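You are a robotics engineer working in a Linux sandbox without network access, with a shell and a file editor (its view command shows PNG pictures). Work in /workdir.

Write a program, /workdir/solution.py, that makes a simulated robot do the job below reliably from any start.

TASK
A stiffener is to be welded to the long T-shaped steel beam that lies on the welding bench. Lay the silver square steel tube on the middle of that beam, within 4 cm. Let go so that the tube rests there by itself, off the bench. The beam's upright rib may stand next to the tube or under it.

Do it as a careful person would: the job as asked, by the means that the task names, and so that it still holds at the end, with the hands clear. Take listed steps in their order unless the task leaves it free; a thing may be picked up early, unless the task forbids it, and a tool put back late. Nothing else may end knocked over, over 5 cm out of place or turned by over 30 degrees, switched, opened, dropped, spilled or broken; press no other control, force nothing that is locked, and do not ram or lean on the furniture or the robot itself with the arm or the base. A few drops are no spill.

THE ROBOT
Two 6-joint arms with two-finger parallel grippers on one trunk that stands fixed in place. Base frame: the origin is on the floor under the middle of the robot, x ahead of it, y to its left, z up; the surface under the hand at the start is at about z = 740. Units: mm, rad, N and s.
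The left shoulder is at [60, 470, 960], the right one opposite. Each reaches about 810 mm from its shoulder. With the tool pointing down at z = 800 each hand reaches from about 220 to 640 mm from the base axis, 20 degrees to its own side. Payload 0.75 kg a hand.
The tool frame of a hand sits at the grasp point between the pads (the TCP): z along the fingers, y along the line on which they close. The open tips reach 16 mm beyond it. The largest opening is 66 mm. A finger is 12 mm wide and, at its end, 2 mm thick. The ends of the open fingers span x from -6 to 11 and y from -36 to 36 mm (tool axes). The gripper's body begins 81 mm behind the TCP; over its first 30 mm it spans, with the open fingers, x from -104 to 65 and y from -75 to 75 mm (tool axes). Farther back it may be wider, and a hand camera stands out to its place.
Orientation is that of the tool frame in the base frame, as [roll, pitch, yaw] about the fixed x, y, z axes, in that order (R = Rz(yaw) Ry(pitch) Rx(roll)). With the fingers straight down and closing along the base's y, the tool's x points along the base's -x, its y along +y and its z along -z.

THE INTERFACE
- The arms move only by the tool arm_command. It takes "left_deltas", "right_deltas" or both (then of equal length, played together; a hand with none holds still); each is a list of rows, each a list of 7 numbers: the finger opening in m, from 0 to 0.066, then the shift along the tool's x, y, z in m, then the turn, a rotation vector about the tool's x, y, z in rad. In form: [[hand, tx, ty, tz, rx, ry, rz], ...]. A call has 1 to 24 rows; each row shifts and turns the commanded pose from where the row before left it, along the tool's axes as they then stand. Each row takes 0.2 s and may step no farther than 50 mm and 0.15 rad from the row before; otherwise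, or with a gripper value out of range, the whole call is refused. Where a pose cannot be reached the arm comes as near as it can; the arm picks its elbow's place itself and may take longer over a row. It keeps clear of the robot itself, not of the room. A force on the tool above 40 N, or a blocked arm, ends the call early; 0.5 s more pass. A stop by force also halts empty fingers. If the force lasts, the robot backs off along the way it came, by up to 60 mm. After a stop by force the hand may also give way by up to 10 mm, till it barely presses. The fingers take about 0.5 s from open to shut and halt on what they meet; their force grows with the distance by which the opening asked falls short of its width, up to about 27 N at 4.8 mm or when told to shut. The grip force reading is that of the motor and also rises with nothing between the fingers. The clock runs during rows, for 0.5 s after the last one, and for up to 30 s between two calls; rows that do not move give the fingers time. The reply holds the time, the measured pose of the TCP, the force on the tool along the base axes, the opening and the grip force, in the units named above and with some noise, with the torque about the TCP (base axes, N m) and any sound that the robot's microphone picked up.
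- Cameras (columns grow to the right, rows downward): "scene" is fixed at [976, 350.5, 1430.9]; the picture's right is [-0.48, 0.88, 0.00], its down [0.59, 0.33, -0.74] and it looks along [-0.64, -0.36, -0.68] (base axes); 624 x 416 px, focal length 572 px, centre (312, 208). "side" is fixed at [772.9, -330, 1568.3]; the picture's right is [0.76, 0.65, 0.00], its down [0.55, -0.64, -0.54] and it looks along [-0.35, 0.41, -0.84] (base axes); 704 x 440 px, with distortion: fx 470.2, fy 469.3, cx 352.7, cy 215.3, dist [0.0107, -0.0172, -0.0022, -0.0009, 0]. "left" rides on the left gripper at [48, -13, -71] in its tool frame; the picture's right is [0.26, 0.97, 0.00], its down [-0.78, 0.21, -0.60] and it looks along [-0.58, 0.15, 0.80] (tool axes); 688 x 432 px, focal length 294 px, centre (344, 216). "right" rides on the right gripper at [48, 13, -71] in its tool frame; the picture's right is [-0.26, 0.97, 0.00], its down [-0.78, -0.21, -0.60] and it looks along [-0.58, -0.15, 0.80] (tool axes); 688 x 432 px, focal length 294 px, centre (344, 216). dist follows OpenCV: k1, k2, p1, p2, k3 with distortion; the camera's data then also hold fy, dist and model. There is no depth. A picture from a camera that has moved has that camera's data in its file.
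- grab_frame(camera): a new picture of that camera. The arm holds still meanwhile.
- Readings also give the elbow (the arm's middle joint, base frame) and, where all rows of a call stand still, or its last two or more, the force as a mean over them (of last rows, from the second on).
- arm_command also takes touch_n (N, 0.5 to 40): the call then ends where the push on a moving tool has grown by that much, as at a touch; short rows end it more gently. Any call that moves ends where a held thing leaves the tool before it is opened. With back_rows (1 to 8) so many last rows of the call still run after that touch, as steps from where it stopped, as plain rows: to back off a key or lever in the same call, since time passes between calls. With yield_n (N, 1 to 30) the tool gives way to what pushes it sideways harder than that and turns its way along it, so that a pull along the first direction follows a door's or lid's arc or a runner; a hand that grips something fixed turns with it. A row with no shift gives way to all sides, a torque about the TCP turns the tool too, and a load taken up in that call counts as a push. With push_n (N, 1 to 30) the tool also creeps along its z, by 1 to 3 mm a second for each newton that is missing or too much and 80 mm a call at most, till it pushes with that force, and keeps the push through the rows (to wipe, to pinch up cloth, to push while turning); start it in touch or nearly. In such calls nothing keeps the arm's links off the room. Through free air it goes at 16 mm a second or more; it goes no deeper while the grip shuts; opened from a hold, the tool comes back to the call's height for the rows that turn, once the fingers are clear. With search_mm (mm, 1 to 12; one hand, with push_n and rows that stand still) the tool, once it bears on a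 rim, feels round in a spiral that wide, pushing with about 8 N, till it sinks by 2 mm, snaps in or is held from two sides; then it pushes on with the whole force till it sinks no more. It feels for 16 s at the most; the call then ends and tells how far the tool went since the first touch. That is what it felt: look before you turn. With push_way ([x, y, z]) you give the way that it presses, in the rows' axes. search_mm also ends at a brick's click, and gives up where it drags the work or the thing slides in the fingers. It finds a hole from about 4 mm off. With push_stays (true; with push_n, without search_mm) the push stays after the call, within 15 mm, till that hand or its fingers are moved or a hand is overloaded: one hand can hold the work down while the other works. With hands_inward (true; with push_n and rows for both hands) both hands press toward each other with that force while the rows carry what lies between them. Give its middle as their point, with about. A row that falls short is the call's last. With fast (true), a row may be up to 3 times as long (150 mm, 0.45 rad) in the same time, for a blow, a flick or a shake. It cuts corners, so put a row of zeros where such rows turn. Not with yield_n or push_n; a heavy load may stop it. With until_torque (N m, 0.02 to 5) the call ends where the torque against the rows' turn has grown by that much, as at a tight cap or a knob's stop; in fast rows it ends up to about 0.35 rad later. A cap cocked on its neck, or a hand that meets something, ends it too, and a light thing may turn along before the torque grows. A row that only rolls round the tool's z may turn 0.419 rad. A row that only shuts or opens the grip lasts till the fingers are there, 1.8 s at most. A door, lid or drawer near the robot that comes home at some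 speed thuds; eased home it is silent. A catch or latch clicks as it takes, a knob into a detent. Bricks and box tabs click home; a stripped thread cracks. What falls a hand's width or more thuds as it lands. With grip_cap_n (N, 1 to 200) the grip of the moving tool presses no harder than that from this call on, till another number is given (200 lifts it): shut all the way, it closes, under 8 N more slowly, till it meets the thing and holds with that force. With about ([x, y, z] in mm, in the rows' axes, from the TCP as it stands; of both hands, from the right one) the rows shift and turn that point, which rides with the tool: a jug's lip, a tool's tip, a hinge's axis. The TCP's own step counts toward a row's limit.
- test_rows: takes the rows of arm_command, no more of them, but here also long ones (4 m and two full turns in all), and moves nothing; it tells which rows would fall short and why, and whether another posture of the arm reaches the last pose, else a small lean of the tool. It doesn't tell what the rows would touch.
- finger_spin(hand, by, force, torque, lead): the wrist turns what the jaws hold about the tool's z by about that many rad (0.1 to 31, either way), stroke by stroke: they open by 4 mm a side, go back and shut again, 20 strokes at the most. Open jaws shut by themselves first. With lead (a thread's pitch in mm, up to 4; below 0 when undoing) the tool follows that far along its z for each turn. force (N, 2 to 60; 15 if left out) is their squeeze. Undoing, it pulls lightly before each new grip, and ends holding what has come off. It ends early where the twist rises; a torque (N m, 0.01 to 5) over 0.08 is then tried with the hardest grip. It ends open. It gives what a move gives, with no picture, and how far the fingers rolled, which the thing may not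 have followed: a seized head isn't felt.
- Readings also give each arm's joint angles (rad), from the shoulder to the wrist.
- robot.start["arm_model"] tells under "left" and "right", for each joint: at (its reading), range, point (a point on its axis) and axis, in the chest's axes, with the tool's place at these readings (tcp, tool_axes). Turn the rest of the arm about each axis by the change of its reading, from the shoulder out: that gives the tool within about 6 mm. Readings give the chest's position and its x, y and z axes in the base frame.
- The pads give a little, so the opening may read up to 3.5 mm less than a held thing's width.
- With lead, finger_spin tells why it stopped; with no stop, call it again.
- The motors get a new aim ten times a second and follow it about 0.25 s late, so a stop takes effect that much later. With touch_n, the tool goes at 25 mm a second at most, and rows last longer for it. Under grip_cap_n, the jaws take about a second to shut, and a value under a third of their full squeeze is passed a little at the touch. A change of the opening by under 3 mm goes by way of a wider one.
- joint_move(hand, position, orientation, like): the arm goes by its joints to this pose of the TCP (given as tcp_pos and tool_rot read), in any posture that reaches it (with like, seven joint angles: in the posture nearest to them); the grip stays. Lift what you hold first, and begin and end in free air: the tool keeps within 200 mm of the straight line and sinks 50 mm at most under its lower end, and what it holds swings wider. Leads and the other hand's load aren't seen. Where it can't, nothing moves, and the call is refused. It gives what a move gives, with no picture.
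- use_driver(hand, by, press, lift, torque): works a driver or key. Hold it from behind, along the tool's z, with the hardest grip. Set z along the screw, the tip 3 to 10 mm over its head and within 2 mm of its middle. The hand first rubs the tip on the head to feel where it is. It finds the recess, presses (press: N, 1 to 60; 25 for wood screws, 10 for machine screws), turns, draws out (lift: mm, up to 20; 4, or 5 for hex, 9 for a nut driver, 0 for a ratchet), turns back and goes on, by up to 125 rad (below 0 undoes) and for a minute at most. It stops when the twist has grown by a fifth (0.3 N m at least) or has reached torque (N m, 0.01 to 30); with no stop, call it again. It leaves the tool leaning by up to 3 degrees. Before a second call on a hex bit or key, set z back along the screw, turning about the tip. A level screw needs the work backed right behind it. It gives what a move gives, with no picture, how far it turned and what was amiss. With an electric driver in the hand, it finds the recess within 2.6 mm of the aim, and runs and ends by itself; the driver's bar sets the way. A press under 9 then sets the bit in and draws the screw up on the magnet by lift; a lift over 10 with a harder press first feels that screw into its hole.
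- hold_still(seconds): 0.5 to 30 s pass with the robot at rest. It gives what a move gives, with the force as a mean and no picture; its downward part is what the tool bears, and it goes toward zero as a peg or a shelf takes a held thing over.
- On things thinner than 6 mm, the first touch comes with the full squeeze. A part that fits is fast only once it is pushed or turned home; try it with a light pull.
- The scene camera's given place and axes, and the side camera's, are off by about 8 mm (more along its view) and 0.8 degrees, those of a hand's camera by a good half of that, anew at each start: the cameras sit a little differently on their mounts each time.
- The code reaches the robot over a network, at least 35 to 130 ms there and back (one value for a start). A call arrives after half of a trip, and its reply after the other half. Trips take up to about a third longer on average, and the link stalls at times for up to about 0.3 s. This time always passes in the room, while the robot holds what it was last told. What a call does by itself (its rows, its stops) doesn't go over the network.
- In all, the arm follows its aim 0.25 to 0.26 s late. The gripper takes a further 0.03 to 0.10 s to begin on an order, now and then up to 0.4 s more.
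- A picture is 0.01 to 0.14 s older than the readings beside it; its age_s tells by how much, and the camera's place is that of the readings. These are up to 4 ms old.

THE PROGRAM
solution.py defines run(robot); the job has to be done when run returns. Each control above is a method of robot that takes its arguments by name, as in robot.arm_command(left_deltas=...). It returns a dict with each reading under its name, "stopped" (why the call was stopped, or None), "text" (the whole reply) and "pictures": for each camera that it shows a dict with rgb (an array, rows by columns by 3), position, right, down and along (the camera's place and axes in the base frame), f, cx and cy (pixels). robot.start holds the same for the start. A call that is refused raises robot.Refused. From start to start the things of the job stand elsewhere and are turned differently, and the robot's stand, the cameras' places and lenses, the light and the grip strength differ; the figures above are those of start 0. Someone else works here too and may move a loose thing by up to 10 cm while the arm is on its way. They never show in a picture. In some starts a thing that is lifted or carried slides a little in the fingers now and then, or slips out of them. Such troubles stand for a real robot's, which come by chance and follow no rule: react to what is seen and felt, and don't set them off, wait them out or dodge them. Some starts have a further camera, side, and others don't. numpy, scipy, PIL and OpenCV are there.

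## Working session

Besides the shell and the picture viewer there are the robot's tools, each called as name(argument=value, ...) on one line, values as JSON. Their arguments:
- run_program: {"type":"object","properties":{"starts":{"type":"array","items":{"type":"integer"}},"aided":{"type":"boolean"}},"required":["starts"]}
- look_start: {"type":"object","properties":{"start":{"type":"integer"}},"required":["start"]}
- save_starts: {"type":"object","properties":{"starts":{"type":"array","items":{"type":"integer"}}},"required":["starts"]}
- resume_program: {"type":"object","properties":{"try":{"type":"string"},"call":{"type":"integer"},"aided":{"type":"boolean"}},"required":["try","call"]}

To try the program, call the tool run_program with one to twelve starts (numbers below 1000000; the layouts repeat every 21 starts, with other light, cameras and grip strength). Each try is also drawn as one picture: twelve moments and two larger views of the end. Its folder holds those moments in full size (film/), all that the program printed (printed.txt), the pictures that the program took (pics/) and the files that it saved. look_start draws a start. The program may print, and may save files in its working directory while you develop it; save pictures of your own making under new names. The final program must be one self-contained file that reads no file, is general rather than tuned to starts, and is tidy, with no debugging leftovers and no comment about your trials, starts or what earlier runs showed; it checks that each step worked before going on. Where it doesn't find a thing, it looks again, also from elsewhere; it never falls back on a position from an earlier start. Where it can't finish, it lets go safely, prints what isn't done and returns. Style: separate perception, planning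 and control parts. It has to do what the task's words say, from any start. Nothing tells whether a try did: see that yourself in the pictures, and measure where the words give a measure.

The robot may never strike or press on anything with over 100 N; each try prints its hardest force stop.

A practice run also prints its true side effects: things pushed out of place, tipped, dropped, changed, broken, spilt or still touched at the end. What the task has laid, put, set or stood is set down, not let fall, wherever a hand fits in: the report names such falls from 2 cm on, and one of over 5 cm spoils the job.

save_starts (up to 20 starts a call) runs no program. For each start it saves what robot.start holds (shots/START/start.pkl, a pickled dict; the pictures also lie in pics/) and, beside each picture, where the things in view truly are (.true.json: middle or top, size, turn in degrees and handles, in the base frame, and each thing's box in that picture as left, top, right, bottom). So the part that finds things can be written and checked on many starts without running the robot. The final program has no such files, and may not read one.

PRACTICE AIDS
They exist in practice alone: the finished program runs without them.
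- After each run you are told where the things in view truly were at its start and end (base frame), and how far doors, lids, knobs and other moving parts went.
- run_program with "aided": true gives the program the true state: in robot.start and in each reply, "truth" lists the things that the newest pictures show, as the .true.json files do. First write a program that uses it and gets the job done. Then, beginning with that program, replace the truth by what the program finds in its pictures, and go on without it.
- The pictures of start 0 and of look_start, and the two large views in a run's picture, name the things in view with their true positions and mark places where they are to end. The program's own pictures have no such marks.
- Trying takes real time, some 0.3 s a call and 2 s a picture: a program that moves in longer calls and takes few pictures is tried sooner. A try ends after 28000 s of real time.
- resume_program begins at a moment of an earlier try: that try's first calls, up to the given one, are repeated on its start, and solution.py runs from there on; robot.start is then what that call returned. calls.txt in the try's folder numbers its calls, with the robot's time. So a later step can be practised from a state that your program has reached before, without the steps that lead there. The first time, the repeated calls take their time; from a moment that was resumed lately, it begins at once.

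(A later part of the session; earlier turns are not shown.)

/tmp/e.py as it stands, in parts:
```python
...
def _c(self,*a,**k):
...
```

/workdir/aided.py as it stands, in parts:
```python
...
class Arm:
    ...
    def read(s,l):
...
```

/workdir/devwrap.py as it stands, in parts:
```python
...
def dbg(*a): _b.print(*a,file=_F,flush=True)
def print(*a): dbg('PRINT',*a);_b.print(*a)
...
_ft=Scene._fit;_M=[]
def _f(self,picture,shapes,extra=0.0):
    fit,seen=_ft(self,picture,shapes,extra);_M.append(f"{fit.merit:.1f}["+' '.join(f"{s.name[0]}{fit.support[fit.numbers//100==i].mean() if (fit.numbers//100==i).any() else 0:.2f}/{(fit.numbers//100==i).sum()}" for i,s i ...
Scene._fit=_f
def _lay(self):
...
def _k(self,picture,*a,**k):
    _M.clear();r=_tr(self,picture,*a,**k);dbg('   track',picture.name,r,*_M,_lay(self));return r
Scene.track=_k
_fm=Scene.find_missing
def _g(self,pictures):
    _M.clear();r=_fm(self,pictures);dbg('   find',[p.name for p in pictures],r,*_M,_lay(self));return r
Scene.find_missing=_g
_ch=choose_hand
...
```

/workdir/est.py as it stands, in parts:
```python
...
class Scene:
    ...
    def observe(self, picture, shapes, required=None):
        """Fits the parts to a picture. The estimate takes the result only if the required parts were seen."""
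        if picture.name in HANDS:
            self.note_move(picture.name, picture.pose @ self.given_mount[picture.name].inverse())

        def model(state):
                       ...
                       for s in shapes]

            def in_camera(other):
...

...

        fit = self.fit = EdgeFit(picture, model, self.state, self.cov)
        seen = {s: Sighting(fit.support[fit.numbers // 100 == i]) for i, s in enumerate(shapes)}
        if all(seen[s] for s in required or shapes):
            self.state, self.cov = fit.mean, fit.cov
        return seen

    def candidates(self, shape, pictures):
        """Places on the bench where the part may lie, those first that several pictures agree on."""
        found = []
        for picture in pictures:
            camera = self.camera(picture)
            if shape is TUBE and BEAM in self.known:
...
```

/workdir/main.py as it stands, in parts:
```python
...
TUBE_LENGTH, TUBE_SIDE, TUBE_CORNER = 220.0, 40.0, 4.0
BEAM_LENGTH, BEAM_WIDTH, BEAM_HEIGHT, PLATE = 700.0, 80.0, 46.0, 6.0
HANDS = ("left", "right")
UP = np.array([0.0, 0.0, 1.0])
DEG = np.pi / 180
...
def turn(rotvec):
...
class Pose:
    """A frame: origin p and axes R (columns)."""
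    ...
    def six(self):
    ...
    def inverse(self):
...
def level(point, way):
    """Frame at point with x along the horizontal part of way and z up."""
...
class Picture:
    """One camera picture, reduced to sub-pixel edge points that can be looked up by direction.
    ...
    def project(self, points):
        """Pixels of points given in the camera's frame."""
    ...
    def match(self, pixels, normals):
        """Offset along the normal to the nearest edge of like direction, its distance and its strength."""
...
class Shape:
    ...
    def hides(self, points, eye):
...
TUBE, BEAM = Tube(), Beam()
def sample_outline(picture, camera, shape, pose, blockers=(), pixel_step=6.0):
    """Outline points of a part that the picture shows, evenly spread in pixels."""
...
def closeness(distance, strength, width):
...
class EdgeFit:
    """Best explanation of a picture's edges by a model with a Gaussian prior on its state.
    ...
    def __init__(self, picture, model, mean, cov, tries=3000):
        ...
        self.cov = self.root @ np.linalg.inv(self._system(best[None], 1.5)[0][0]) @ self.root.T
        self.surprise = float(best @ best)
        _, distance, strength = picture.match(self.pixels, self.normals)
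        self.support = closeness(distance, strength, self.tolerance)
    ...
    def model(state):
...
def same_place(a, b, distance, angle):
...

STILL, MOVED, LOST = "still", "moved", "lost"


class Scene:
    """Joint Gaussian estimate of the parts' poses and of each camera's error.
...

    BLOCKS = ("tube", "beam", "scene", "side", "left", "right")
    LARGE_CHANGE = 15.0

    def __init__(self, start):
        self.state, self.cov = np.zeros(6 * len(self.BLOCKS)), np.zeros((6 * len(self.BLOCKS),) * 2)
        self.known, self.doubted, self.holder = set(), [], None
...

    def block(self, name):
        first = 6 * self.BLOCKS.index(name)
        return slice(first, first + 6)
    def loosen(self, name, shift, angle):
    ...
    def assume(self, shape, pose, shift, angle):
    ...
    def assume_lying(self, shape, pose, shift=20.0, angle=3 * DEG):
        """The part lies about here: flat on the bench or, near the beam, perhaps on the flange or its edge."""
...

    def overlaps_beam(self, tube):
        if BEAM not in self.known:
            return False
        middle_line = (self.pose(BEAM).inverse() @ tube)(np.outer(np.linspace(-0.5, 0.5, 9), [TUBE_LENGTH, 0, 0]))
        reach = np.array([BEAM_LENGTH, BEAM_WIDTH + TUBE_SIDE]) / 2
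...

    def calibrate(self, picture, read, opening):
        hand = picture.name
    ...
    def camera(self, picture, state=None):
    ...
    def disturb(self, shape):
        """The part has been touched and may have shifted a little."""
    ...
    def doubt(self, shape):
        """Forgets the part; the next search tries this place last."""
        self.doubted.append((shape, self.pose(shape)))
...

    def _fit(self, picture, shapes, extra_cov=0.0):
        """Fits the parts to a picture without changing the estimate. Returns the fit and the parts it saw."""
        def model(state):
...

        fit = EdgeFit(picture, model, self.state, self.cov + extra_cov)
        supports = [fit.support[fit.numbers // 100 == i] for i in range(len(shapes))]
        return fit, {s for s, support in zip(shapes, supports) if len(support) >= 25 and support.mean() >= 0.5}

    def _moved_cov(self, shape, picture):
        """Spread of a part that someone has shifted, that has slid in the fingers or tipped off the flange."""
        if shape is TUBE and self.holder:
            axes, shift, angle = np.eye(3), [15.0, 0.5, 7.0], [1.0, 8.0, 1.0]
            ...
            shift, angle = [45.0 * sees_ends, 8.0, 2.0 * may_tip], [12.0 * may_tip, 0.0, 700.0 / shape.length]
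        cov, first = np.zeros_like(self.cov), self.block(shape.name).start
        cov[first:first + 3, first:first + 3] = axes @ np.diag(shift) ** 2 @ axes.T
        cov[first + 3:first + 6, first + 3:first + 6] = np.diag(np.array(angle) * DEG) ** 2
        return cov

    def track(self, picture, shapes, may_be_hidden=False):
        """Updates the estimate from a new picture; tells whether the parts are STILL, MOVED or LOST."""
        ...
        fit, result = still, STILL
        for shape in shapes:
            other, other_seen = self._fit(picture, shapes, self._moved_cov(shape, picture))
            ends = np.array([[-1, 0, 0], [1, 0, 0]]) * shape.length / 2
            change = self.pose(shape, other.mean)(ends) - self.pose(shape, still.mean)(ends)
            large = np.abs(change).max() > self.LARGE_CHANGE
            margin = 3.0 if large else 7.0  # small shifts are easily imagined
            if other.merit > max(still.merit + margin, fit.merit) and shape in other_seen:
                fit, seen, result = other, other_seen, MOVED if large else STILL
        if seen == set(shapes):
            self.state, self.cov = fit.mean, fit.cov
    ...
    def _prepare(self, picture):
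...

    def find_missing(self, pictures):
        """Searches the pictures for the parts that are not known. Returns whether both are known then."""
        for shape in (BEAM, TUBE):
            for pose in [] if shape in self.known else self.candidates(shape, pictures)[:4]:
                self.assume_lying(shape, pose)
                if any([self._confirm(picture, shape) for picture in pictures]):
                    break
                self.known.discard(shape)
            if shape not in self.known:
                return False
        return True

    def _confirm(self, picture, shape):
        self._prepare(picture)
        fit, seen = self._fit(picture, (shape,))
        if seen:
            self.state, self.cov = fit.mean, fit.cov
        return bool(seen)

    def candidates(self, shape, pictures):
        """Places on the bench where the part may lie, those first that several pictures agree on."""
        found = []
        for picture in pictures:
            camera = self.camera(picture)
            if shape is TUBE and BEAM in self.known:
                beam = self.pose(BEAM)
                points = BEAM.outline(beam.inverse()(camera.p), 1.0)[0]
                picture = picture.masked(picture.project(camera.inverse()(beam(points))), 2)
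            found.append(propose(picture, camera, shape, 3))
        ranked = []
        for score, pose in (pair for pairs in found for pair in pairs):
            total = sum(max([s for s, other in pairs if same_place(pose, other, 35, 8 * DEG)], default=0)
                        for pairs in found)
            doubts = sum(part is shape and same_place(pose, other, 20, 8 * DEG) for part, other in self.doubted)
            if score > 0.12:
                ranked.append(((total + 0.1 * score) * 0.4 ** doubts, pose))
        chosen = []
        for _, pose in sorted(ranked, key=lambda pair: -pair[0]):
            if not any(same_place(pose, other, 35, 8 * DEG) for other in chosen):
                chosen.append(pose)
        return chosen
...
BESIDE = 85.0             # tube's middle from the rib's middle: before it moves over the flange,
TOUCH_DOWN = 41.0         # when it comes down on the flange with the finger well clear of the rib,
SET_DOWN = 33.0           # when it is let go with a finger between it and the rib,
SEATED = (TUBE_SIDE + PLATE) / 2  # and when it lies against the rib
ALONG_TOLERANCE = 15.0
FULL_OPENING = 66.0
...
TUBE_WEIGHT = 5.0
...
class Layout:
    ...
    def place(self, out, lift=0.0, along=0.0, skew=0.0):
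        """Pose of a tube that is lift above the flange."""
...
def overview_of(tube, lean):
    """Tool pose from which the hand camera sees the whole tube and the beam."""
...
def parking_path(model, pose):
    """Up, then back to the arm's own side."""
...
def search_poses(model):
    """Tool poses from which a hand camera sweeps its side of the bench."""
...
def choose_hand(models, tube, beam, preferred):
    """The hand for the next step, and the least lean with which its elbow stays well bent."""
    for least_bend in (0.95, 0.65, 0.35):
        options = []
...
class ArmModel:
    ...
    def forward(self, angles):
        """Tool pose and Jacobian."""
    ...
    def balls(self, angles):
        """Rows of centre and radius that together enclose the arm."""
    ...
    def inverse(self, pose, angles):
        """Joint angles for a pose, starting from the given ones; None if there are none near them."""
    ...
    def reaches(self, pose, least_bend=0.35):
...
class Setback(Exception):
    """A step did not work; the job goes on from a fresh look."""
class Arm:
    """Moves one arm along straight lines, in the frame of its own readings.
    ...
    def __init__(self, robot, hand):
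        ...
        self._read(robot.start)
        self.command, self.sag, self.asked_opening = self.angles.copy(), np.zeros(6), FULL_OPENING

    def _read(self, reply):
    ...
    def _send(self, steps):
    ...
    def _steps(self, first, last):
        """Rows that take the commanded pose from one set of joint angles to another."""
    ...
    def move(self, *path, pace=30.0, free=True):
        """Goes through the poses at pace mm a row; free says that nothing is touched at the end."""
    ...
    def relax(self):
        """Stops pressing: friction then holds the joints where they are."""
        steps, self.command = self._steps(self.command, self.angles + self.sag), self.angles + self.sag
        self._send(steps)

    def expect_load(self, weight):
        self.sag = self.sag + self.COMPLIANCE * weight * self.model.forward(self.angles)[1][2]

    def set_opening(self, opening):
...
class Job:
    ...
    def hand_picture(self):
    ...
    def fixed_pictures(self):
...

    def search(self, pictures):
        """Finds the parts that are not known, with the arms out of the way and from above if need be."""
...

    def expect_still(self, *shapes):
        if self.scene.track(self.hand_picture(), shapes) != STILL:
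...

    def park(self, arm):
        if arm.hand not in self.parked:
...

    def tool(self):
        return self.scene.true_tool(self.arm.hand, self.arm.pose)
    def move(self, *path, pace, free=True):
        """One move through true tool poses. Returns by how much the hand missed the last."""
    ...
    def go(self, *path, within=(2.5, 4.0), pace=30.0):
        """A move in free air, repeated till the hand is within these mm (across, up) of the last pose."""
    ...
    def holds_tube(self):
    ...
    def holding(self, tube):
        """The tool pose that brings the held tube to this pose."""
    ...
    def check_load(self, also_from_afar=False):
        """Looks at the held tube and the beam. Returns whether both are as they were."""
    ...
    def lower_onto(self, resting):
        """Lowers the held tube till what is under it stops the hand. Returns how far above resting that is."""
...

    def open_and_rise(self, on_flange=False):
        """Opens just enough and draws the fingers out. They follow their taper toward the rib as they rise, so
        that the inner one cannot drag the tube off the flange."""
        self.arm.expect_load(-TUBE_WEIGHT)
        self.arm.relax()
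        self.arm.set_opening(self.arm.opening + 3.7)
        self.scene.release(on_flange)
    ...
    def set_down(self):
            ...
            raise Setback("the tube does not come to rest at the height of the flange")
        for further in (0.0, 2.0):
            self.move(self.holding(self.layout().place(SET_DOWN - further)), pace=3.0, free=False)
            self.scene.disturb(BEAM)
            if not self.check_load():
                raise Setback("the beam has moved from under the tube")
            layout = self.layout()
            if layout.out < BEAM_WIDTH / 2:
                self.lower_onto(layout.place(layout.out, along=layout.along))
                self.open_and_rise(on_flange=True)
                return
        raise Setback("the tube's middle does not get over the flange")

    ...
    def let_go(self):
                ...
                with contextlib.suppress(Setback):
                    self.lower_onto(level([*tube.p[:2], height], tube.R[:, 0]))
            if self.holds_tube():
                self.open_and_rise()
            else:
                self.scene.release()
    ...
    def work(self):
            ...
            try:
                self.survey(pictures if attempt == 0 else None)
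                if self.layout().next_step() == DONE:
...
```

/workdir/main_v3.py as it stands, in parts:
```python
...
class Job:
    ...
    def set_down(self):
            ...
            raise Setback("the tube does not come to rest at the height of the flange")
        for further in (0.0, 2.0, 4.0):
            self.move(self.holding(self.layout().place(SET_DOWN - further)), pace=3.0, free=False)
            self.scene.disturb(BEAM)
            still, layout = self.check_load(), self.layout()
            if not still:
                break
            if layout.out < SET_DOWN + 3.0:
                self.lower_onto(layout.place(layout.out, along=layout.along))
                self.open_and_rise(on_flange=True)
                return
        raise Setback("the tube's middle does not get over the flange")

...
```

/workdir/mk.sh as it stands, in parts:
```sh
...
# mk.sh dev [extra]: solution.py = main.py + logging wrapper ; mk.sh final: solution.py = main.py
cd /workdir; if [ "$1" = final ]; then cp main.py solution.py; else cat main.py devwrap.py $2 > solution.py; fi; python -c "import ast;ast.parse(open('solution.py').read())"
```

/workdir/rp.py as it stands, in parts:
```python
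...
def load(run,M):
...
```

```bash
cd /workdir && python - <<'EOF'
s=open('main.py').read()
def rep(a,b,n=1):
    global s
    assert s.count(a)==n,(a,s.count(a))
    s=s.replace(a,b)

rep('''BEAM_LENGTH, BEAM_WIDTH, BEAM_HEIGHT, PLATE = 700.0, 80.0, 46.0, 6.0
''','''BEAM_LENGTH, BEAM_WIDTH, BEAM_HEIGHT, PLATE = 700.0, 80.0, 46.0, 6.0
SEATED = (TUBE_SIDE + PLATE) / 2  # from the rib's middle to the middle of a tube that lies against it
''')
rep('''        self.surprise = float(best @ best)
''','')
rep('''    BLOCKS = ("tube", "beam", "scene", "side", "left", "right")
    LARGE_CHANGE = 15.0
''','''    BLOCKS = ("tube", "beam", "scene", "side", "left", "right")
    LARGE_CHANGE = 15.0
    LEAST_GAIN, AMPLE_GAIN = 2.0, 10.0  # in merit, for a part that is searched for
    RESTS = ((30.0, 26.0, 0.0), (48.0, 24.5, 20 * DEG))  # out, height, roll: on the flange, or tipped off its edge
''')
rep('''    def block(self, name):
''','''    def variant(self):
        other = copy.copy(self)
        other.state, other.cov, other.known = self.state.copy(), self.cov.copy(), set(self.known)
        return other

    def block(self, name):
''')
a=s.index('    def overlaps_beam(self, tube):');b=s.index('    def calibrate(self, picture, read, opening):')
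s=s[:a]+'''    def overlaps_beam(self, tube):
        return BEAM in self.known and comes_within(tube, self.pose(BEAM), (BEAM_WIDTH + TUBE_SIDE) / 2)

'''+s[b:]
rep('''STILL, MOVED, LOST = "still", "moved", "lost"
''','''def comes_within(tube, beam, distance):
    """Whether the tube's middle line, seen from above, comes this near to the rib's."""
    line = (beam.inverse() @ tube)(np.outer(np.linspace(-0.5, 0.5, 9), [TUBE_LENGTH, 0, 0]))
    return bool((np.abs(line[:, :2]) < [BEAM_LENGTH / 2, distance]).all(axis=1).any())


STILL, MOVED, LOST = "still", "moved", "lost"
''')
rep("    def _fit(self, picture, shapes, extra_cov=0.0):","    def _fit(self, picture, shapes):")
rep('''        fit = EdgeFit(picture, model, self.state, self.cov + extra_cov)
        supports = [fit.support[fit.numbers // 100 == i] for i in range(len(shapes))]
        return fit, {s for s, support in zip(shapes, supports) if len(support) >= 25 and support.mean() >= 0.5}

    def _moved_cov(self, shape, picture):
        """Spread of a part that someone has shifted, that has slid in the fingers or tipped off the flange."""
''','''        fit = EdgeFit(picture, model, self.state, self.cov)
        supports = [fit.support[fit.numbers // 100 == i] for i in range(len(shapes))]
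        seen = {s for s, support in zip(shapes, supports) if len(support) >= 25 and support.mean() >= 0.5}
        if TUBE in seen and BEAM in self.known and not self.holder:
            if comes_within(self.pose(TUBE, fit.mean), self.pose(BEAM, fit.mean), SEATED - 6.0):
                seen.remove(TUBE)  # it would pass through the rib
        return fit, seen

    def _shifted(self, shape, picture):
        """Variant in which someone has shifted the part, or it has slid in the fingers."""
''')
rep('''        cov, first = np.zeros_like(self.cov), self.block(shape.name).start
        cov[first:first + 3, first:first + 3] = axes @ np.diag(shift) ** 2 @ axes.T
        cov[first + 3:first + 6, first + 3:first + 6] = np.diag(np.array(angle) * DEG) ** 2
        return cov
''','''        other, first = self.variant(), self.block(shape.name).start
        other.cov[first:first + 3, first:first + 3] += axes @ np.diag(shift) ** 2 @ axes.T
        other.loosen(shape.name, 0.0, np.array(angle) * DEG)
        return other

    def _along_rib(self, shape, pose):
        """Variants with the ways in which a loose tube about here can rest along the rib."""
        if shape is not TUBE or self.holder or not self.overlaps_beam(pose):
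            return
        beam = self.pose(BEAM)
        along, across, _ = beam.inverse()(pose.p)
        for out, height, roll in self.RESTS if same_place(pose, beam, np.inf, 12 * DEG) else ():
            other, side = self.variant(), np.sign(across)
            other.assume(TUBE, beam @ Pose([along, side * out, height], turn([-side * roll, 0, 0])),
                         np.array([6.0, 6.0, 0.5]), np.array([1.0 + 0.15 * roll / DEG, 0.3, 1.5]) * DEG)
            yield other
''')
rep('''        for shape in shapes:
            other, other_seen = self._fit(picture, shapes, self._moved_cov(shape, picture))
            ends = np.array([[-1, 0, 0], [1, 0, 0]]) * shape.length / 2
            change = self.pose(shape, other.mean)(ends) - self.pose(shape, still.mean)(ends)
            large = np.abs(change).max() > self.LARGE_CHANGE
            margin = 3.0 if large else 7.0  # small shifts are easily imagined
            if other.merit > max(still.merit + margin, fit.merit) and shape in other_seen:
                fit, seen, result = other, other_seen, MOVED if large else STILL
''','''        for shape in shapes:
            for variant in [self._shifted(shape, picture), *self._along_rib(shape, self.pose(shape))]:
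                other, other_seen = variant._fit(picture, shapes)
                large = apart(shape, self.pose(shape, other.mean), self.pose(shape, still.mean)) > self.LARGE_CHANGE
                margin = 3.0 if large else 7.0  # small shifts are easily imagined
                if other.merit > max(still.merit + margin, fit.merit) and shape in other_seen:
                    fit, seen, result = other, other_seen, MOVED if large else STILL
''')
rep('''def comes_within(''','''def apart(shape, a, b):
    """How far the ends of a part lie apart in two poses, whichever way round it is."""
    ends = np.array([[-1, 0, 0], [1, 0, 0]]) * shape.length / 2
    return min(np.abs(a(ends) - b(way * ends)).max() for way in (1, -1))


def comes_within(''')
a=s.index('    def find_missing(self, pictures):');b=s.index('    def candidates(self, shape, pictures):')
s=s[:a]+'''    def find_missing(self, pictures):
        """Searches the pictures for the parts that are not known. Returns whether both are known then."""
        for picture in pictures:
            self._prepare(picture)
        return all(shape in self.known or self._find(shape, pictures) for shape in (BEAM, TUBE))

    def _find(self, shape, pictures):
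        """Adopts the guess with which the pictures are explained best. A tube has to make up for the edges of
        the beam that it would hide."""
        shapes = (TUBE, BEAM) if shape is TUBE else (BEAM,)
        without = sum(self._fit(picture, (BEAM,))[0].merit for picture in pictures if shape is TUBE)
        last_place = [pose for part, pose in self.doubted if part is shape][-1:]
        best_gain, best = self.LEAST_GAIN, None
        for pose in self.candidates(shape, pictures)[:4] + last_place:
            lying = self.variant()
            lying.assume_lying(shape, pose)
            for guess in [lying, *self._along_rib(shape, pose)]:
                gain = (guess._confirm(pictures, shapes) - without) * self._trust(shape, guess.pose(shape))
                if gain > best_gain:
                    best_gain, best = gain, guess
            if best_gain > self.AMPLE_GAIN:
                break
        if best:
            self.state, self.cov, self.known = best.state, best.cov, best.known
        return best is not None

    def _confirm(self, pictures, shapes):
        """Updates the estimate from the pictures that show the first part. Returns the merit of them all."""
        merit, shown = 0.0, False
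        for picture in pictures:
            fit, seen = self._fit(picture, shapes)
            merit += fit.merit
            if shapes[0] in seen:
                self.state, self.cov, shown = fit.mean, fit.cov, True
        return merit if shown else -np.inf

    def _trust(self, shape, pose):
        return 0.4 ** sum(part is shape and apart(shape, pose, other) < 12.0 for part, other in self.doubted)

'''+s[b:]
rep('''            doubts = sum(part is shape and same_place(pose, other, 20, 8 * DEG) for part, other in self.doubted)
            if score > 0.12:
                ranked.append(((total + 0.1 * score) * 0.4 ** doubts, pose))
''','''            if score > 0.12:
                ranked.append(((total + 0.1 * score) * self._trust(shape, pose), pose))
''')
rep('''        """Forgets the part; the next search tries this place last."""''','''        """Forgets the part; searches trust this place less from now on."""''')
rep('''TOUCH_DOWN = 41.0         # when it comes down on the flange with the finger well clear of the rib,
SET_DOWN = 33.0           # when it is let go with a finger between it and the rib,
SEATED = (TUBE_SIDE + PLATE) / 2  # and when it lies against the rib
''','''TOUCH_DOWN = 41.0         # when it comes down on the flange with the finger well clear of the rib,
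SET_DOWN = 33.0           # and when it is let go with a finger between it and the rib
''')
# arm
rep('''        self.command, self.sag, self.asked_opening = self.angles.copy(), np.zeros(6), FULL_OPENING
''','''        self.command, self.sag, self.load, self.asked_opening = self.angles.copy(), np.zeros(6), 0.0, FULL_OPENING
''')
rep('''        """Stops pressing: friction then holds the joints where they are."""
        steps, self.command = self._steps(self.command, self.angles + self.sag), self.angles + self.sag
        self._send(steps)

    def expect_load(self, weight):
        self.sag = self.sag + self.COMPLIANCE * weight * self.model.forward(self.angles)[1][2]
''','''        """Stops pressing: friction then holds the joints where they are, unless their sag was misjudged."""
        steps, self.command = self._steps(self.command, self.angles + self.sag), self.angles + self.sag
        self._send(steps)
        if not self.stopped:
            lag = self.command - self.angles
            self.sag = np.clip(self.sag, lag - self.FRICTION, lag + self.FRICTION)

    def expect_load(self, weight):
        self.sag = self.sag + self.COMPLIANCE * (weight - self.load) * self.model.forward(self.angles)[1][2]
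        self.load = weight
''')
# job
a=s.index('    def search(self, pictures):');b=s.index('    def expect_still(self, *shapes):')
s=s[:a]+'''    def views(self):
        """Sets of pictures: from over the tube's last place, with the arms out of the way, and from above."""
        if self.arm and self.arm.hand not in self.parked:
            with contextlib.suppress(Setback):
                self.go(overview_of(self.layout().tube, self.lean), within=(15.0, 20.0))
            yield [self.hand_picture()] + self.fixed_pictures()
        self.park_all()
        fixed = self.fixed_pictures()
        yield fixed
        for hand, arm in self.arms.items():
            for viewpoint in search_poses(arm.model):
                self.park_all(but=hand)
                arm.move(viewpoint)
                yield [self.picture(hand)] + fixed

    def survey(self, pictures=()):
        """Ends with the working hand high over the tube, and both parts borne out by its camera."""
        views = self.views()
        for attempt in range(6):
            while not self.scene.find_missing(pictures):
                pictures = next(views, None)
                if pictures is None:
                    raise Setback("no sight of the " + ("tube" if BEAM in self.scene.known else "beam"))
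            pictures = ()
            if not self.take_position():
                self.scene.doubt(TUBE)
                continue
            fixed, close = self.fixed_pictures(), self.hand_picture()
            states = [self.scene.track(picture, (BEAM,), may_be_hidden=True) for picture in fixed]
            if set(states + [self.scene.track(close, (TUBE, BEAM))]) == {STILL}:
                return
            if attempt < 2:
                pictures = [close] + fixed
        raise Setback("no hand camera within reach bears out the tube and the beam")

'''+s[b:]
a=s.index('    def park(self, arm):');b=s.index('    def tool(self):')
s=s[:a]+'''    def park_all(self, but=None):
        for hand, arm in self.arms.items():
            if hand != but and hand not in self.parked:
                arm.move(*parking_path(arm.model, arm.pose))
                self.parked.add(hand)
        self.parked.discard(but)

    def take_position(self):
        """Brings the best hand for the next step high over the tube. Returns False if neither reaches."""
        models = {hand: arm.model for hand, arm in self.arms.items()}
        choice = choose_hand(models, self.scene.pose(TUBE), self.scene.pose(BEAM), self.arm and self.arm.hand)
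        if choice:
            hand, self.lean = choice
            self.park_all(but=hand)
            self.arm = self.arms[hand]
            self.go(overview_of(self.layout().tube, self.lean), within=(15.0, 20.0))
        return bool(choice)

'''+s[b:]
rep('''        that the inner one cannot drag the tube off the flange."""
        self.arm.expect_load(-TUBE_WEIGHT)
        self.arm.relax()
''','''        that the inner one cannot drag the tube off the flange."""
''')
rep('''    def open_and_rise(self, on_flange=False):
''','''    def rest_on(self, resting):
        """Lowers the held tube and stops pressing, so that what is under it bears just its weight."""
        self.lower_onto(resting)
        self.arm.expect_load(0.0)
        self.arm.relax()

    def open_and_rise(self, on_flange=False):
''')
rep('''        for further in (0.0, 2.0):
            self.move(self.holding(self.layout().place(SET_DOWN - further)), pace=3.0, free=False)
            self.scene.disturb(BEAM)
            if not self.check_load():
                raise Setback("the beam has moved from under the tube")
            layout = self.layout()
            if layout.out < BEAM_WIDTH / 2:
                self.lower_onto(layout.place(layout.out, along=layout.along))
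                self.open_and_rise(on_flange=True)
                return
''','''        for further in (0.0, 2.0, 4.0):
            self.move(self.holding(self.layout().place(SET_DOWN - further)), pace=3.0, free=False)
            layout = self.layout()
            self.rest_on(layout.place(layout.out, along=layout.along))
            self.scene.disturb(BEAM)
            if not self.check_load():
                raise Setback("the beam has moved from under the tube")
            if self.layout().out < BEAM_WIDTH / 2:
                self.open_and_rise(on_flange=True)
                return
''')
rep('''                    self.lower_onto(level([*tube.p[:2], height], tube.R[:, 0]))
            if self.holds_tube():
                self.open_and_rise()
''','''                    self.rest_on(level([*tube.p[:2], height], tube.R[:, 0]))
            self.arm.expect_load(0.0)
            if self.holds_tube():
                self.open_and_rise()
''')
rep("self.survey(pictures if attempt == 0 else None)","self.survey(pictures if attempt == 0 else ())")
rep("for least_bend in (0.95, 0.65, 0.35):","for least_bend in (1.03, 0.65, 0.35):")
open('main.py','w').write(s)

d=open('devwrap.py').read()
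d=d.replace("def _f(self,picture,shapes,extra=0.0):\n    fit,seen=_ft(self,picture,shapes,extra)","def _f(self,picture,shapes):\n    fit,seen=_ft(self,picture,shapes)")
d=d.replace("_M.clear();r=_fm(self,pictures);dbg(","_M.clear();r=_fm(self,pictures)\n    if pictures: dbg(").replace("*_M,_lay(self));return r\nScene.find_missing","*_M,_lay(self))\n    return r\nScene.find_missing")
open('devwrap.py','w').write(d)
EOF
grep -n "find_missing" -B2 -A3 devwrap.py; nproc; cat t3.py | head -30
```

```text
44-    _M.clear();r=_tr(self,picture,*a,**k);dbg('   track',picture.name,r,*_M,_lay(self));return r
45-Scene.track=_k
46:_fm=Scene.find_missing
47-def _g(self,pictures):
48-    _M.clear();r=_fm(self,pictures)
49-    if pictures: dbg('   find',[p.name for p in pictures],r,*_M,_lay(self))
50-    return r
51:Scene.find_missing=_g
52-_ch=choose_hand
53-def choose_hand(*a):
54-    r=_ch(*a);dbg('   hand',r and (r[0],round(r[1]/DEG)));return r
2
import rp,main as M,numpy as np,cv2,sys,time
start,calls=rp.load('runs/014_start104',M);S=M.Scene(start);n=0
for name,a,k,stack,T in calls:
    if name=='track' and a[0].name=='side':
        n+=1
        if n>=3:
            p=a[0];t=time.time()
            f0,_=S._fit(p,(M.BEAM,));f1,_=S._fit(p,(M.BEAM,),S._moved_cov(M.BEAM,p));print(time.time()-t)
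            im=cv2.resize(p.rgb[...,::-1],None,fx=2,fy=2,interpolation=cv2.INTER_CUBIC);ims=[]
            for f in (f0,f1):
                print(f.merit,f.surprise,S.pose(M.BEAM,f.mean).six(),{int(e):(int((f.numbers==e).sum()),round(float(f.support[f.numbers==e].mean()),2)) for e in np.unique(f.numbers)})
                o=im.copy()
                for q,s in zip(f.pixels,f.support): cv2.circle(o,tuple(np.rint(q*2+.5).astype(int)),1,(0,int(255*s),int(255*(1-s))),-1)
                ims.append(o[280:780,400:1150])
            cv2.imwrite('/tmp/m.png',np.hstack(ims));break
    getattr(S,name)(*a,**k)
```

```bash
cd /workdir && export OMP_NUM_THREADS=1 && cat > off1.py <<'EOF'
import sys,time,numpy as np,main as M,lib
np.set_printoptions(suppress=True,precision=1,linewidth=220)
drop=sys.argv[1].split(',')
G=[];_c=M.Scene._confirm
def c(self,p,s):
    r=_c(self,p,s);G.append((s[0].name[0],r));return r
M.Scene._confirm=c
W=[];_f=M.Scene._find
def f(self,shape,pictures):
    if shape is M.TUBE: W.append(sum(self._fit(p,(M.BEAM,))[0].merit for p in pictures))
    return _f(self,shape,pictures)
M.Scene._find=f
for n in range(int(sys.argv[2]),int(sys.argv[3])):
    s,T=lib.load(n);t0=time.time();G.clear();W.clear()
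    arms={h:M.Arm(type('R',(),{'start':s})(),h) for h in M.HANDS};balls=np.vstack([a.model.balls(a.angles) for a in arms.values()])
    S=M.Scene(s);P=[M.Picture(k,v,balls) for k,v in s['pictures'].items() if k not in drop]
    for p in P:
        if p.name in M.HANDS: S.calibrate(p,arms[p.name].pose,arms[p.name].opening)
    ok=S.find_missing(P)
    e=lambda sh,nm: (S.pose(sh).p-T[nm]['centre'])[:2] if sh in S.known else None
    ch=ok and M.choose_hand({h:a.model for h,a in arms.items()},S.pose(M.TUBE),S.pose(M.BEAM),None)
    print(n,ok,T['tee beam']['centre'][:2],'eB',e(M.BEAM,'tee beam'),'eT',e(M.TUBE,'box tube'),[f"{k}{g-(W[0] if k=='t' else 0):.0f}" for k,g in G],ch and (ch[0],round(ch[1]/M.DEG)),f'{time.time()-t0:.0f}s',flush=True)
EOF
(python off1.py none 0 40 > /tmp/o1.txt 2>&1 &) ; python off1.py side 0 40 > /tmp/o2.txt 2>&1; sleep 60; cat /tmp/o1.txt; echo; cat /tmp/o2.txt
```

```text
Still running in the background as job /tmp/bash_jobs.1000/a69c03be5254 (pid 5074).
```

```bash
cat /tmp/o1.txt; echo; cat /tmp/o2.txt
```

```text
0 True [510.0, 50.0] eB [ 0.3 -2.3] eT [ 0.5 -1.7] ['b241', 't50'] ('left', 18) 17s
1 True [410.0, 0.0] eB [-0.7  3.2] eT [-0.8  3.1] ['b243', 't16'] ('left', 10) 18s
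2 True [460.0, 0.0] eB [-2.9 -0.8] eT [-1.8  0.5] ['b236', 't28'] ('left', 18) 16s
3 True [510.0, 50.0] eB [ 1.  -0.6] eT [ 0.5 -0.7] ['b237', 't22'] ('left', 18) 14s
4 True [410.0, 0.0] eB [-2.5  0.1] eT [-2.5  0.7] ['b234', 't29'] ('left', 10) 14s
5 True [410.0, -50.0] eB [-2.3 -0.2] eT [-3.7  0.3] ['b253', 't28'] ('right', 10) 15s
6 True [510.0, 50.0] eB [ 1.6 -5. ] eT [ 0.5 -5. ] ['b216', 't41'] ('left', 23) 13s
7 True [410.0, 0.0] eB [ 2.8 -0.3] eT [ 2.8 -1.3] ['b240', 't24'] ('left', 10) 16s
8 True [410.0, -50.0] eB [-0.5 -0.3] eT [0.4 1. ] ['b192', 't24'] ('right', 10) 15s
9 True [510.0, 50.0] eB [0.2 1.3] eT [-0.9  0.8] ['b223', 't27'] ('left', 18) 16s
10 True [410.0, 0.0] eB [0.7 1.1] eT [ 339.7 -385.1] ['b241', 't-8', 't9', 't-inf', 't-inf'] ('right', 14) 20s
11 True [460.0, 0.0] eB [ 2.7 -0. ] eT [1.9 1.3] ['b259', 't15'] ('left', 18) 19s
12 True [510.0, 50.0] eB [-0.8 -4.1] eT [-2.1 -3.8] ['b220', 't23'] ('left', 23) 15s
13 True [410.0, 0.0] eB [ 2.6 -3.4] eT [ 1.8 -2.7] ['b288', 't23'] ('left', 10) 15s
14 True [460.0, 0.0] eB [ 0.4 -1.6] eT [-0.4 -1. ] ['b241', 't31'] ('left', 18) 16s
15 True [410.0, 0.0] eB [-0.8  0.4] eT [-0.2  1.3] ['b261', 't12'] ('left', 10) 20s
16 True [410.0, -50.0] eB [0.4 1.4] eT [0.1 0.3] ['b227', 't17'] ('right', 10) 18s
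17 True [460.0, 0.0] eB [ 1.7 -1.3] eT [ 7.4 -4.7] ['b257', 't-7', 't10', 't-inf', 't-inf', 't-inf', 't-inf'] ('left', 18) 28s
18 True [410.0, -50.0] eB [ 0.2 -0.8] eT [-1.   0.2] ['b286', 't26'] ('right', 10) 18s
19 True [410.0, -50.0] eB [0.4 0.3] eT [0.2 0.8] ['b281', 't26'] ('right', 10) 18s
20 True [410.0, -50.0] eB [-2.4 -4.8] eT [-3.2 -4.3] ['b286', 't25'] ('right', 10) 18s
21 True [510.0, 50.0] eB [0.6 2.5] eT [-0.3  1.6] ['b177', 't27'] ('left', 18) 17s
22 True [410.0, 0.0] eB [-0.1 -1.4] eT [-0.3 -0.6] ['b263', 't25'] ('left', 10) 16s
23 True [460.0, 0.0] eB [-0.4 -0.7] eT [0.1 0.3] ['b204', 't29'] ('left', 18) 17s
24 True [510.0, 50.0] eB [-1.3 -0.7] eT [-2.8 -1.7] ['b218', 't16'] ('left', 18) 15s
25 True [410.0, 0.0] eB [-1.2 -5. ] eT [-1.1 -4.2] ['b298', 't19'] ('left', 10) 17s
26 True [410.0, -50.0] eB [-1.1  0.5] eT [-0.6  0.9] ['b247', 't23'] ('right', 10) 18s
27 True [510.0, 50.0] eB [ 1.3 -6.3] eT [ 0.9 -6.9] ['b233', 't32'] ('left', 23) 16s
28 True [410.0, 0.0] eB [ 1.2 -2.2] eT [ 0.4 -0.9] ['b250', 't19'] ('left', 10) 18s
29 True [410.0, -50.0] eB [-1.6  1.9] eT [-1.9  2.2] ['b242', 't17'] ('right', 10) 18s
30 True [510.0, 50.0] eB [1.3 0.3] eT [1.6 1. ] ['b187', 't45'] ('left', 18) 16s
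31 True [410.0, 0.0] eB [ 4.7 -1.9] eT [ 4.1 -1.8] ['b222', 't28'] ('left', 10) 16s
32 True [460.0, 0.0] eB [0.8 2.2] eT [0.3 1.5] ['b283', 't20'] ('left', 18) 18s
33 True [510.0, 50.0] eB [5.3 1.7] eT [3.4 1.1] ['b219', 't27'] ('left', 23) 17s

0 True [510.0, 50.0] eB [-0.3 -0.6] eT [-0.4 -0.2] ['b187', 't44'] ('left', 18) 12s
1 True [410.0, 0.0] eB [0.4 2. ] eT [0.8 2.2] ['b210', 't10'] ('left', 10) 11s
2 True [460.0, 0.0] eB [-3.8 -0.6] eT [8.6 4.8] ['b192', 't5', 't-inf'] ('left', 18) 13s
3 True [510.0, 50.0] eB [ 0.9 -0.2] eT [ 0.1 -0.8] ['b183', 't16'] ('left', 18) 11s
4 True [410.0, 0.0] eB [-3.5 -1.9] eT [-3.1 -1.2] ['b182', 't22'] ('left', 10) 11s
5 True [410.0, -50.0] eB [-2. -2.] eT [-4.5 -3. ] ['b222', 't18'] ('right', 10) 11s
6 True [510.0, 50.0] eB [ 1.5 -5.7] eT [ 0.2 -5.6] ['b166', 't34'] ('left', 23) 10s
7 True [410.0, 0.0] eB [ 3.3 -2.9] eT [ 3.4 -5.4] ['b171', 't14'] ('left', 10) 12s
8 True [410.0, -50.0] eB [ 0.9 -1.8] eT [1.3 2.3] ['b147', 't13'] ('right', 10) 9s
9 True [510.0, 50.0] eB [1.8 2.3] eT [0.3 1.3] ['b177', 't23'] ('left', 18) 10s
10 True [410.0, 0.0] eB [1.4 2. ] eT [-1.9 -3.4] ['b200', 't8', 't-inf', 't-inf', 't-inf'] ('left', 10) 17s
11 True [460.0, 0.0] eB [2.2 3.5] eT [3.2 1.1] ['b202', 't12'] ('left', 18) 14s
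12 True [510.0, 50.0] eB [-0.2 -3.8] eT [-2.1 -4.1] ['b175', 't19'] ('left', 23) 10s
13 True [410.0, 0.0] eB [ 2.2 -3.7] eT [ 1.3 -3.8] ['b235', 't16'] ('left', 10) 12s
14 True [460.0, 0.0] eB [ 1.5 -2.5] eT [ 0.7 -0.8] ['b163', 't21'] ('left', 23) 12s
15 True [410.0, 0.0] eB [ 0.2 -0.8] eT [1.6 1.8] ['b184', 't5', 't5', 't-1', 't-inf'] ('left', 10) 17s
16 True [410.0, -50.0] eB [0.2 5.1] eT [-0.6  3.2] ['b183', 't10', 't-inf', 't-inf', 't6'] ('right', 10) 15s
17 False [460.0, 0.0] eB [ 2.4 -0.2] eT None ['b212', 't0', 't-inf', 't-inf', 't-inf', 't-inf', 't-inf', 't-inf', 't-inf'] False 20s
18 True [410.0, -50.0] eB [-0.6 -0.3] eT [-2. -0.] ['b232', 't17'] ('right', 10) 15s
19 True [410.0, -50.0] eB [0.8 0.5] eT [0.4 0.7] ['b239', 't12'] ('right', 10) 15s
20 True [410.0, -50.0] eB [-2.9 -6.1] eT [-4.7 -6.3] ['b229', 't15'] ('right', 10) 14s
21 True [510.0, 50.0] eB [-0.2  1.2] eT [-1.7  0.2] ['b129', 't24'] ('left', 18) 12s
22 True [410.0, 0.0] eB [ 0.1 -2.3] eT [-0.7 -2.5] ['b218', 't13'] ('left', 10) 13s
23 True [460.0, 0.0] eB [-1.6  0.3] eT [-0.4  1.9] ['b159', 't23'] ('left', 18) 11s
24 True [510.0, 50.0] eB [-1.5 -2.7] eT [-3.4 -4. ] ['b176', 't9', 't-inf', 't-4', 't-inf', 't-inf', 't-inf', 't-9', 't-inf'] ('left', 18) 20s
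25 True [410.0, 0.0] eB [-1.2 -5. ] eT [-1.3 -3.4] ['b216', 't7', 't1', 't-inf', 't-inf'] ('left', 10) 18s
26 True [410.0, -50.0] eB [-0.4  0.4] eT [0.4 0.7] ['b209', 't12'] ('right', 10) 13s
27 True [510.0, 50.0] eB [ 1.6 -8.1] eT [ 1.1 -8.9] ['b185', 't27'] ('left', 23) 14s
28 True [410.0, 0.0] eB [3.2 0.2] eT [ 1.  -0.5] ['b209', 't15'] ('left', 10) 12s
29 True [410.0, -50.0] eB [-0.8  3.5] eT [-2.7  2.2] ['b210', 't12'] ('right', 10) 14s
30 True [510.0, 50.0] eB [1.4 4.1] eT [0.8 3.2] ['b133', 't40'] ('left', 18) 12s
31 True [410.0, 0.0] eB [ 4.5 -1. ] eT [ 4.3 -1. ] ['b203', 't23'] ('left', 10) 12s
32 True [460.0, 0.0] eB [1.7 3.7] eT [1.3 3. ] ['b215', 't13'] ('left', 18) 14s
33 True [510.0, 50.0] eB [4.2 1.3] eT [1.9 0.7] ['b176', 't14'] ('left', 23) 12s
34 True [410.0, 0.0] eB [ 2.7 -3.5] eT [ 2.8 -3.8] ['b191', 't21'] ('left', 10) 12s
35 True [460.0, 0.0] eB [1.9 0.6] eT [ 1.6 -0.1] ['b179', 't22'] ('left', 18) 12s
36 True [410.0, 0.0] eB [0.  1.1] eT [-1.1  1.5] ['b192', 't13'] ('left', 10) 13s
37 True [410.0, -50.0] eB [ 2.6 -1.7] eT [ 1.3 -2.3] ['b222', 't26'] ('right', 10) 13s
38 True [460.0, 0.0] eB [ 1.8 -0.7] eT [ 3.2 -0.9] ['b166', 't5', 't15'] ('left', 18) 13s
39 True [410.0, -50.0] eB [-0.7 -4.4] eT [ 0.2 -1.9] ['b224', 't14'] ('right', 10) 12s
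```

```bash
cd /workdir && export OMP_NUM_THREADS=1 && python - <<'EOF'
s=open('main.py').read()
a=s.index('    def find_missing(self, pictures):');b=s.index('    def _trust(self, shape, pose):')
s=s[:a]+'''    def find_missing(self, pictures):
        """Searches the pictures for the parts that are not known. Returns whether both are known then."""
        for picture in pictures:
            self._prepare(picture)
        if self.known == {BEAM}:
            self._confirm(BEAM, pictures)  # tells where the cameras are
        return all(shape in self.known or self._find(shape, pictures) for shape in (BEAM, TUBE))

    def _find(self, shape, pictures):
        """Adopts the guess with which the pictures are explained best."""
        last_place = [pose for part, pose in self.doubted if part is shape][-1:]
        best_merit, best = self.LEAST_MERIT, None
        for pose in self.candidates(shape, pictures)[:4] + last_place:
            lying = self.variant()
            lying.assume_lying(shape, pose)
            for guess in [lying, *self._along_rib(shape, pose)]:
                merit = guess._confirm(shape, pictures) * self._trust(shape, guess.pose(shape))
                if merit > best_merit:
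                    best_merit, best = merit, guess
            if best_merit > self.AMPLE_MERIT:
                break
        if best:
            self.state, self.cov, self.known = best.state, best.cov, best.known
        return best is not None

    def _confirm(self, shape, pictures):
        """Updates the estimate from the pictures that show the part. Returns how well it explains them all."""
        merit, shown = 0.0, False
        for picture in pictures:
            fit, seen = self._fit(picture, (shape,))
            if seen:
                self.state, self.cov, shown = fit.mean, fit.cov, True
            merit += fit.merit - (self._hidden_merit(picture) if shape is TUBE else 0.0)
        return merit if shown else 0.0

    def _hidden_merit(self, picture):
        """How clearly the picture shows edges of the beam that the tube should hide."""
        camera, beam, back = self.camera(picture), self.pose(BEAM), self.pose(TUBE).inverse()
        points, normals, _ = sample_outline(picture, camera, BEAM, beam)
        hidden = TUBE.hides(back(beam(points)), back(camera.p))
        _, distance, strength = picture.match(picture.project(camera.inverse()(beam(points))), normals)
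        return EdgeFit.EVIDENCE * (closeness(distance, strength, 1.2) - EdgeFit.UNMATCHED)[hidden].sum()

'''+s[b:]
s=s.replace("LEAST_GAIN, AMPLE_GAIN = 2.0, 10.0  # in merit, for a part that is searched for","LEAST_MERIT, AMPLE_MERIT = 2.0, 10.0  # of a part that is searched for")
open('main.py','w').write(s)
t=open('off1.py').read()
t=t.replace("def c(self,p,s):\n    r=_c(self,p,s);G.append((s[0].name[0],r));return r","def c(self,s,p):\n    r=_c(self,s,p);G.append((s.name[0],r));return r").replace("M.Scene._find=f\n","").replace("g-(W[0] if k=='t' else 0)","g").replace("for n in range(int(sys.argv[2]),int(sys.argv[3])):","for n in eval(sys.argv[2]):")
open('off1.py','w').write(t)
EOF
pkill -f off1.py; (python off1.py none "[10,17,15,11,1,24,29]" > /tmp/o1.txt 2>&1 &) ; python off1.py side "[10,17,15,2,16,24,25,38]"; cat /tmp/o1.txt; ls runs/016_start11/pics | head -80 | tr '\n' ' '; cat runs/016_start11/pics/049_left.json
```

```text
10 True [410.0, 0.0] eB [2.1 2.6] eT [-0.2 -8.8] ['b200', 't7', 't0', 't0', 't0'] ('left', 10) 10s
17 True [460.0, 0.0] eB [2.4 0.2] eT [12.  -8.2] ['b212', 't3', 't0', 't0', 't0', 't-22', 't0', 't0', 't0'] ('left', 18) 13s
15 True [410.0, 0.0] eB [ 0.4 -0.7] eT [1.8 1.2] ['b184', 't7', 't6', 't-1', 't0'] ('left', 10) 11s
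2 True [460.0, 0.0] eB [-2.5 -1.2] eT [-1.5 -0.1] ['b192', 't23'] ('left', 18) 9s
16 True [410.0, -50.0] eB [0.5 4.7] eT [-0.4  2.8] ['b183', 't16'] ('right', 10) 12s
24 True [510.0, 50.0] eB [-1.2 -2.3] eT [-3. -4.] ['b176', 't10', 't2', 't-9', 't0', 't0', 't-4', 't-9', 't0'] ('left', 18) 11s
25 True [410.0, 0.0] eB [-0.7 -2.4] eT [ 183.5 -309.9] ['b216', 't7', 't2', 't8', 't0'] ('right', 23) 12s
38 True [460.0, 0.0] eB [ 2.1 -0.8] eT [ 3.2 -1. ] ['b166', 't5', 't15'] ('left', 18) 12s
10 True [410.0, 0.0] eB [0.6 1. ] eT [ 339.7 -385. ] ['b241', 't-5', 't8', 't0', 't0'] ('right', 14) 12s
17 True [460.0, 0.0] eB [ 2.  -2.3] eT [ 7.7 -5.5] ['b257', 't-5', 't12'] ('left', 23) 13s
15 True [410.0, 0.0] eB [-0.7 -0.1] eT [-0.2  0.5] ['b261', 't14'] ('left', 10) 14s
11 True [460.0, 0.0] eB [2.6 0.2] eT [2.  1.2] ['b259', 't16'] ('left', 18) 15s
1 True [410.0, 0.0] eB [-0.8  2.5] eT [-0.9  2.4] ['b243', 't17'] ('left', 10) 16s
24 True [510.0, 50.0] eB [-1.3 -1.3] eT [-2.8 -2.4] ['b218', 't17'] ('left', 18) 15s
000_left.json 000_left.png 000_right.json 000_right.png 000_scene.json 000_scene.png 000_side.json 000_side.png 004_scene.json 004_scene.png 005_side.json 005_side.png 006_left.json 006_left.png 010_left.json 010_left.png 014_left.json 014_left.png 017_left.json 017_left.png 021_left.json 021_left.png 022_scene.json 022_scene.png 023_side.json 023_side.png 025_left.json 025_left.png 026_scene.json 026_scene.png 027_side.json 027_side.png 029_left.json 029_left.png 033_left.json 033_left.png 042_left.json 042_left.png 043_scene.json 043_scene.png 044_side.json 044_side.png 047_scene.json 047_scene.png 048_side.json 048_side.png 049_left.json 049_left.png 052_scene.json 052_scene.png 053_side.json 053_side.png 054_left.json 054_left.png 058_left.json 058_left.png 061_scene.json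 061_scene.png 062_side.json 062_side.png 063_left.json 063_left.png 067_left.json 067_left.png 068_scene.json 068_scene.png 069_side.json 069_side.png 070_scene.json 070_scene.png 071_side.json 071_side.png 072_scene.json 072_scene.png 073_side.json 073_side.png 074_scene.json 074_scene.png 075_side.json 075_side.png {"position": [479.9, 244.3, 1018.4], "right": [0.9768, 0.2075, -0.0518], "down": [0.1688, -0.5998, 0.7821], "along": [0.1312, -0.7728, -0.621], "f": 293.5, "cx": 344.0, "cy": 216.0, "age_s": 0.092}
```

```bash
cd /workdir && export OMP_NUM_THREADS=1 && cat > off2.py <<'EOF'
import sys,time,numpy as np,main as M,lib,cv2
np.set_printoptions(suppress=True,precision=1,linewidth=220)
rows=[]
for n in eval(sys.argv[1]):
    s,T=lib.load(n)
    arms={h:M.Arm(type('R',(),{'start':s})(),h) for h in M.HANDS};balls=np.vstack([a.model.balls(a.angles) for a in arms.values()])
    S=M.Scene(s);P=[M.Picture(k,v,balls) for k,v in s['pictures'].items()]
    for p in P:
        if p.name in M.HANDS: S.calibrate(p,arms[p.name].pose,arms[p.name].opening)
    S._find(M.BEAM,P);pose=S.candidates(M.TUBE,P)[0];print(n,pose.six()*[1,1,1,57,57,57],T['box tube']['centre'])
    S.assume_lying(M.TUBE,pose);ims=[]
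    for p in P:
        f,seen=S._fit(p,(M.TUBE,))
        print(p.name,round(f.merit,1),len(f.support),f.support.mean().round(2) if len(f.support) else 0,bool(seen),S.pose(M.TUBE,f.mean).six()*[1,1,1,57,57,57],round(S._hidden_merit(p),1))
        if seen: S.state,S.cov=f.mean,f.cov
        c=p.project(S.camera(p).inverse()(np.array(T['box tube']['centre'],float)));c=np.clip(c,[100,70],p.size-[100,70]).astype(int)
        im=p.rgb[...,::-1].copy();im[~p.clear]=im[~p.clear]*[0.6,0.6,1.0]+[0,0,0]
        im=cv2.resize(im,None,fx=2,fy=2,interpolation=cv2.INTER_CUBIC)
        for q,u in zip(f.pixels,f.support): cv2.circle(im,tuple(np.rint(q*2+.5).astype(int)),1,(0,int(255*u),int(255*(1-u))),-1)
        ims.append(im[2*c[1]-140:2*c[1]+140,2*c[0]-200:2*c[0]+200])
    rows.append(np.hstack(ims))
cv2.imwrite('/tmp/m.png',np.vstack(rows))
EOF
python off2.py "[10,17,25]"
```

```text
10 [302.6  97.  760.    0.    0.  -69.6] [290.0, 100.0, 760.0]
scene 6.2 66 0.59 True [287.9  88.9 760.    0.    0.  -69.2] 0.0
right 1.0 42 0.56 True [290.4  92.6 760.   -0.   -0.  -68.9] 0.0
left 0.0 0 0 False [290.4  92.6 760.   -0.   -0.  -68.9] 0.0
side -20.6 62 0.5 True [293.9  93.3 760.   -0.   -0.  -69.8] 0.0
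17 [341.   99.6 760.    0.    0.  -69. ] [340.0, 100.0, 760.0]
scene 8.1 84 0.58 True [350.9  92.5 760.    0.    0.  -69.5] 0.0
right -6.1 101 0.18 False [348.8  90.6 760.   -0.   -0.  -69.9] 0.0
left 0.0 0 0 False [350.9  92.5 760.    0.    0.  -69.5] 0.0
side -7.1 83 0.31 False [348.4  94.8 760.    0.    0.  -70.2] 0.1
25 [289.1  95.2 760.    0.    0.  109.3] [290.0, 100.0, 760.0]
scene 6.1 56 0.62 True [288.4  97.4 760.    0.    0.  109.2] 0.0
right 1.1 13 0.61 False [287.5  97.8 760.    0.   -0.  109.1] 0.0
left 0.0 0 0 False [288.4  97.4 760.    0.    0.  109.2] 0.0
side 11.0 86 0.68 True [289.   96.1 760.   -0.   -0.  109.3] 0.0
```

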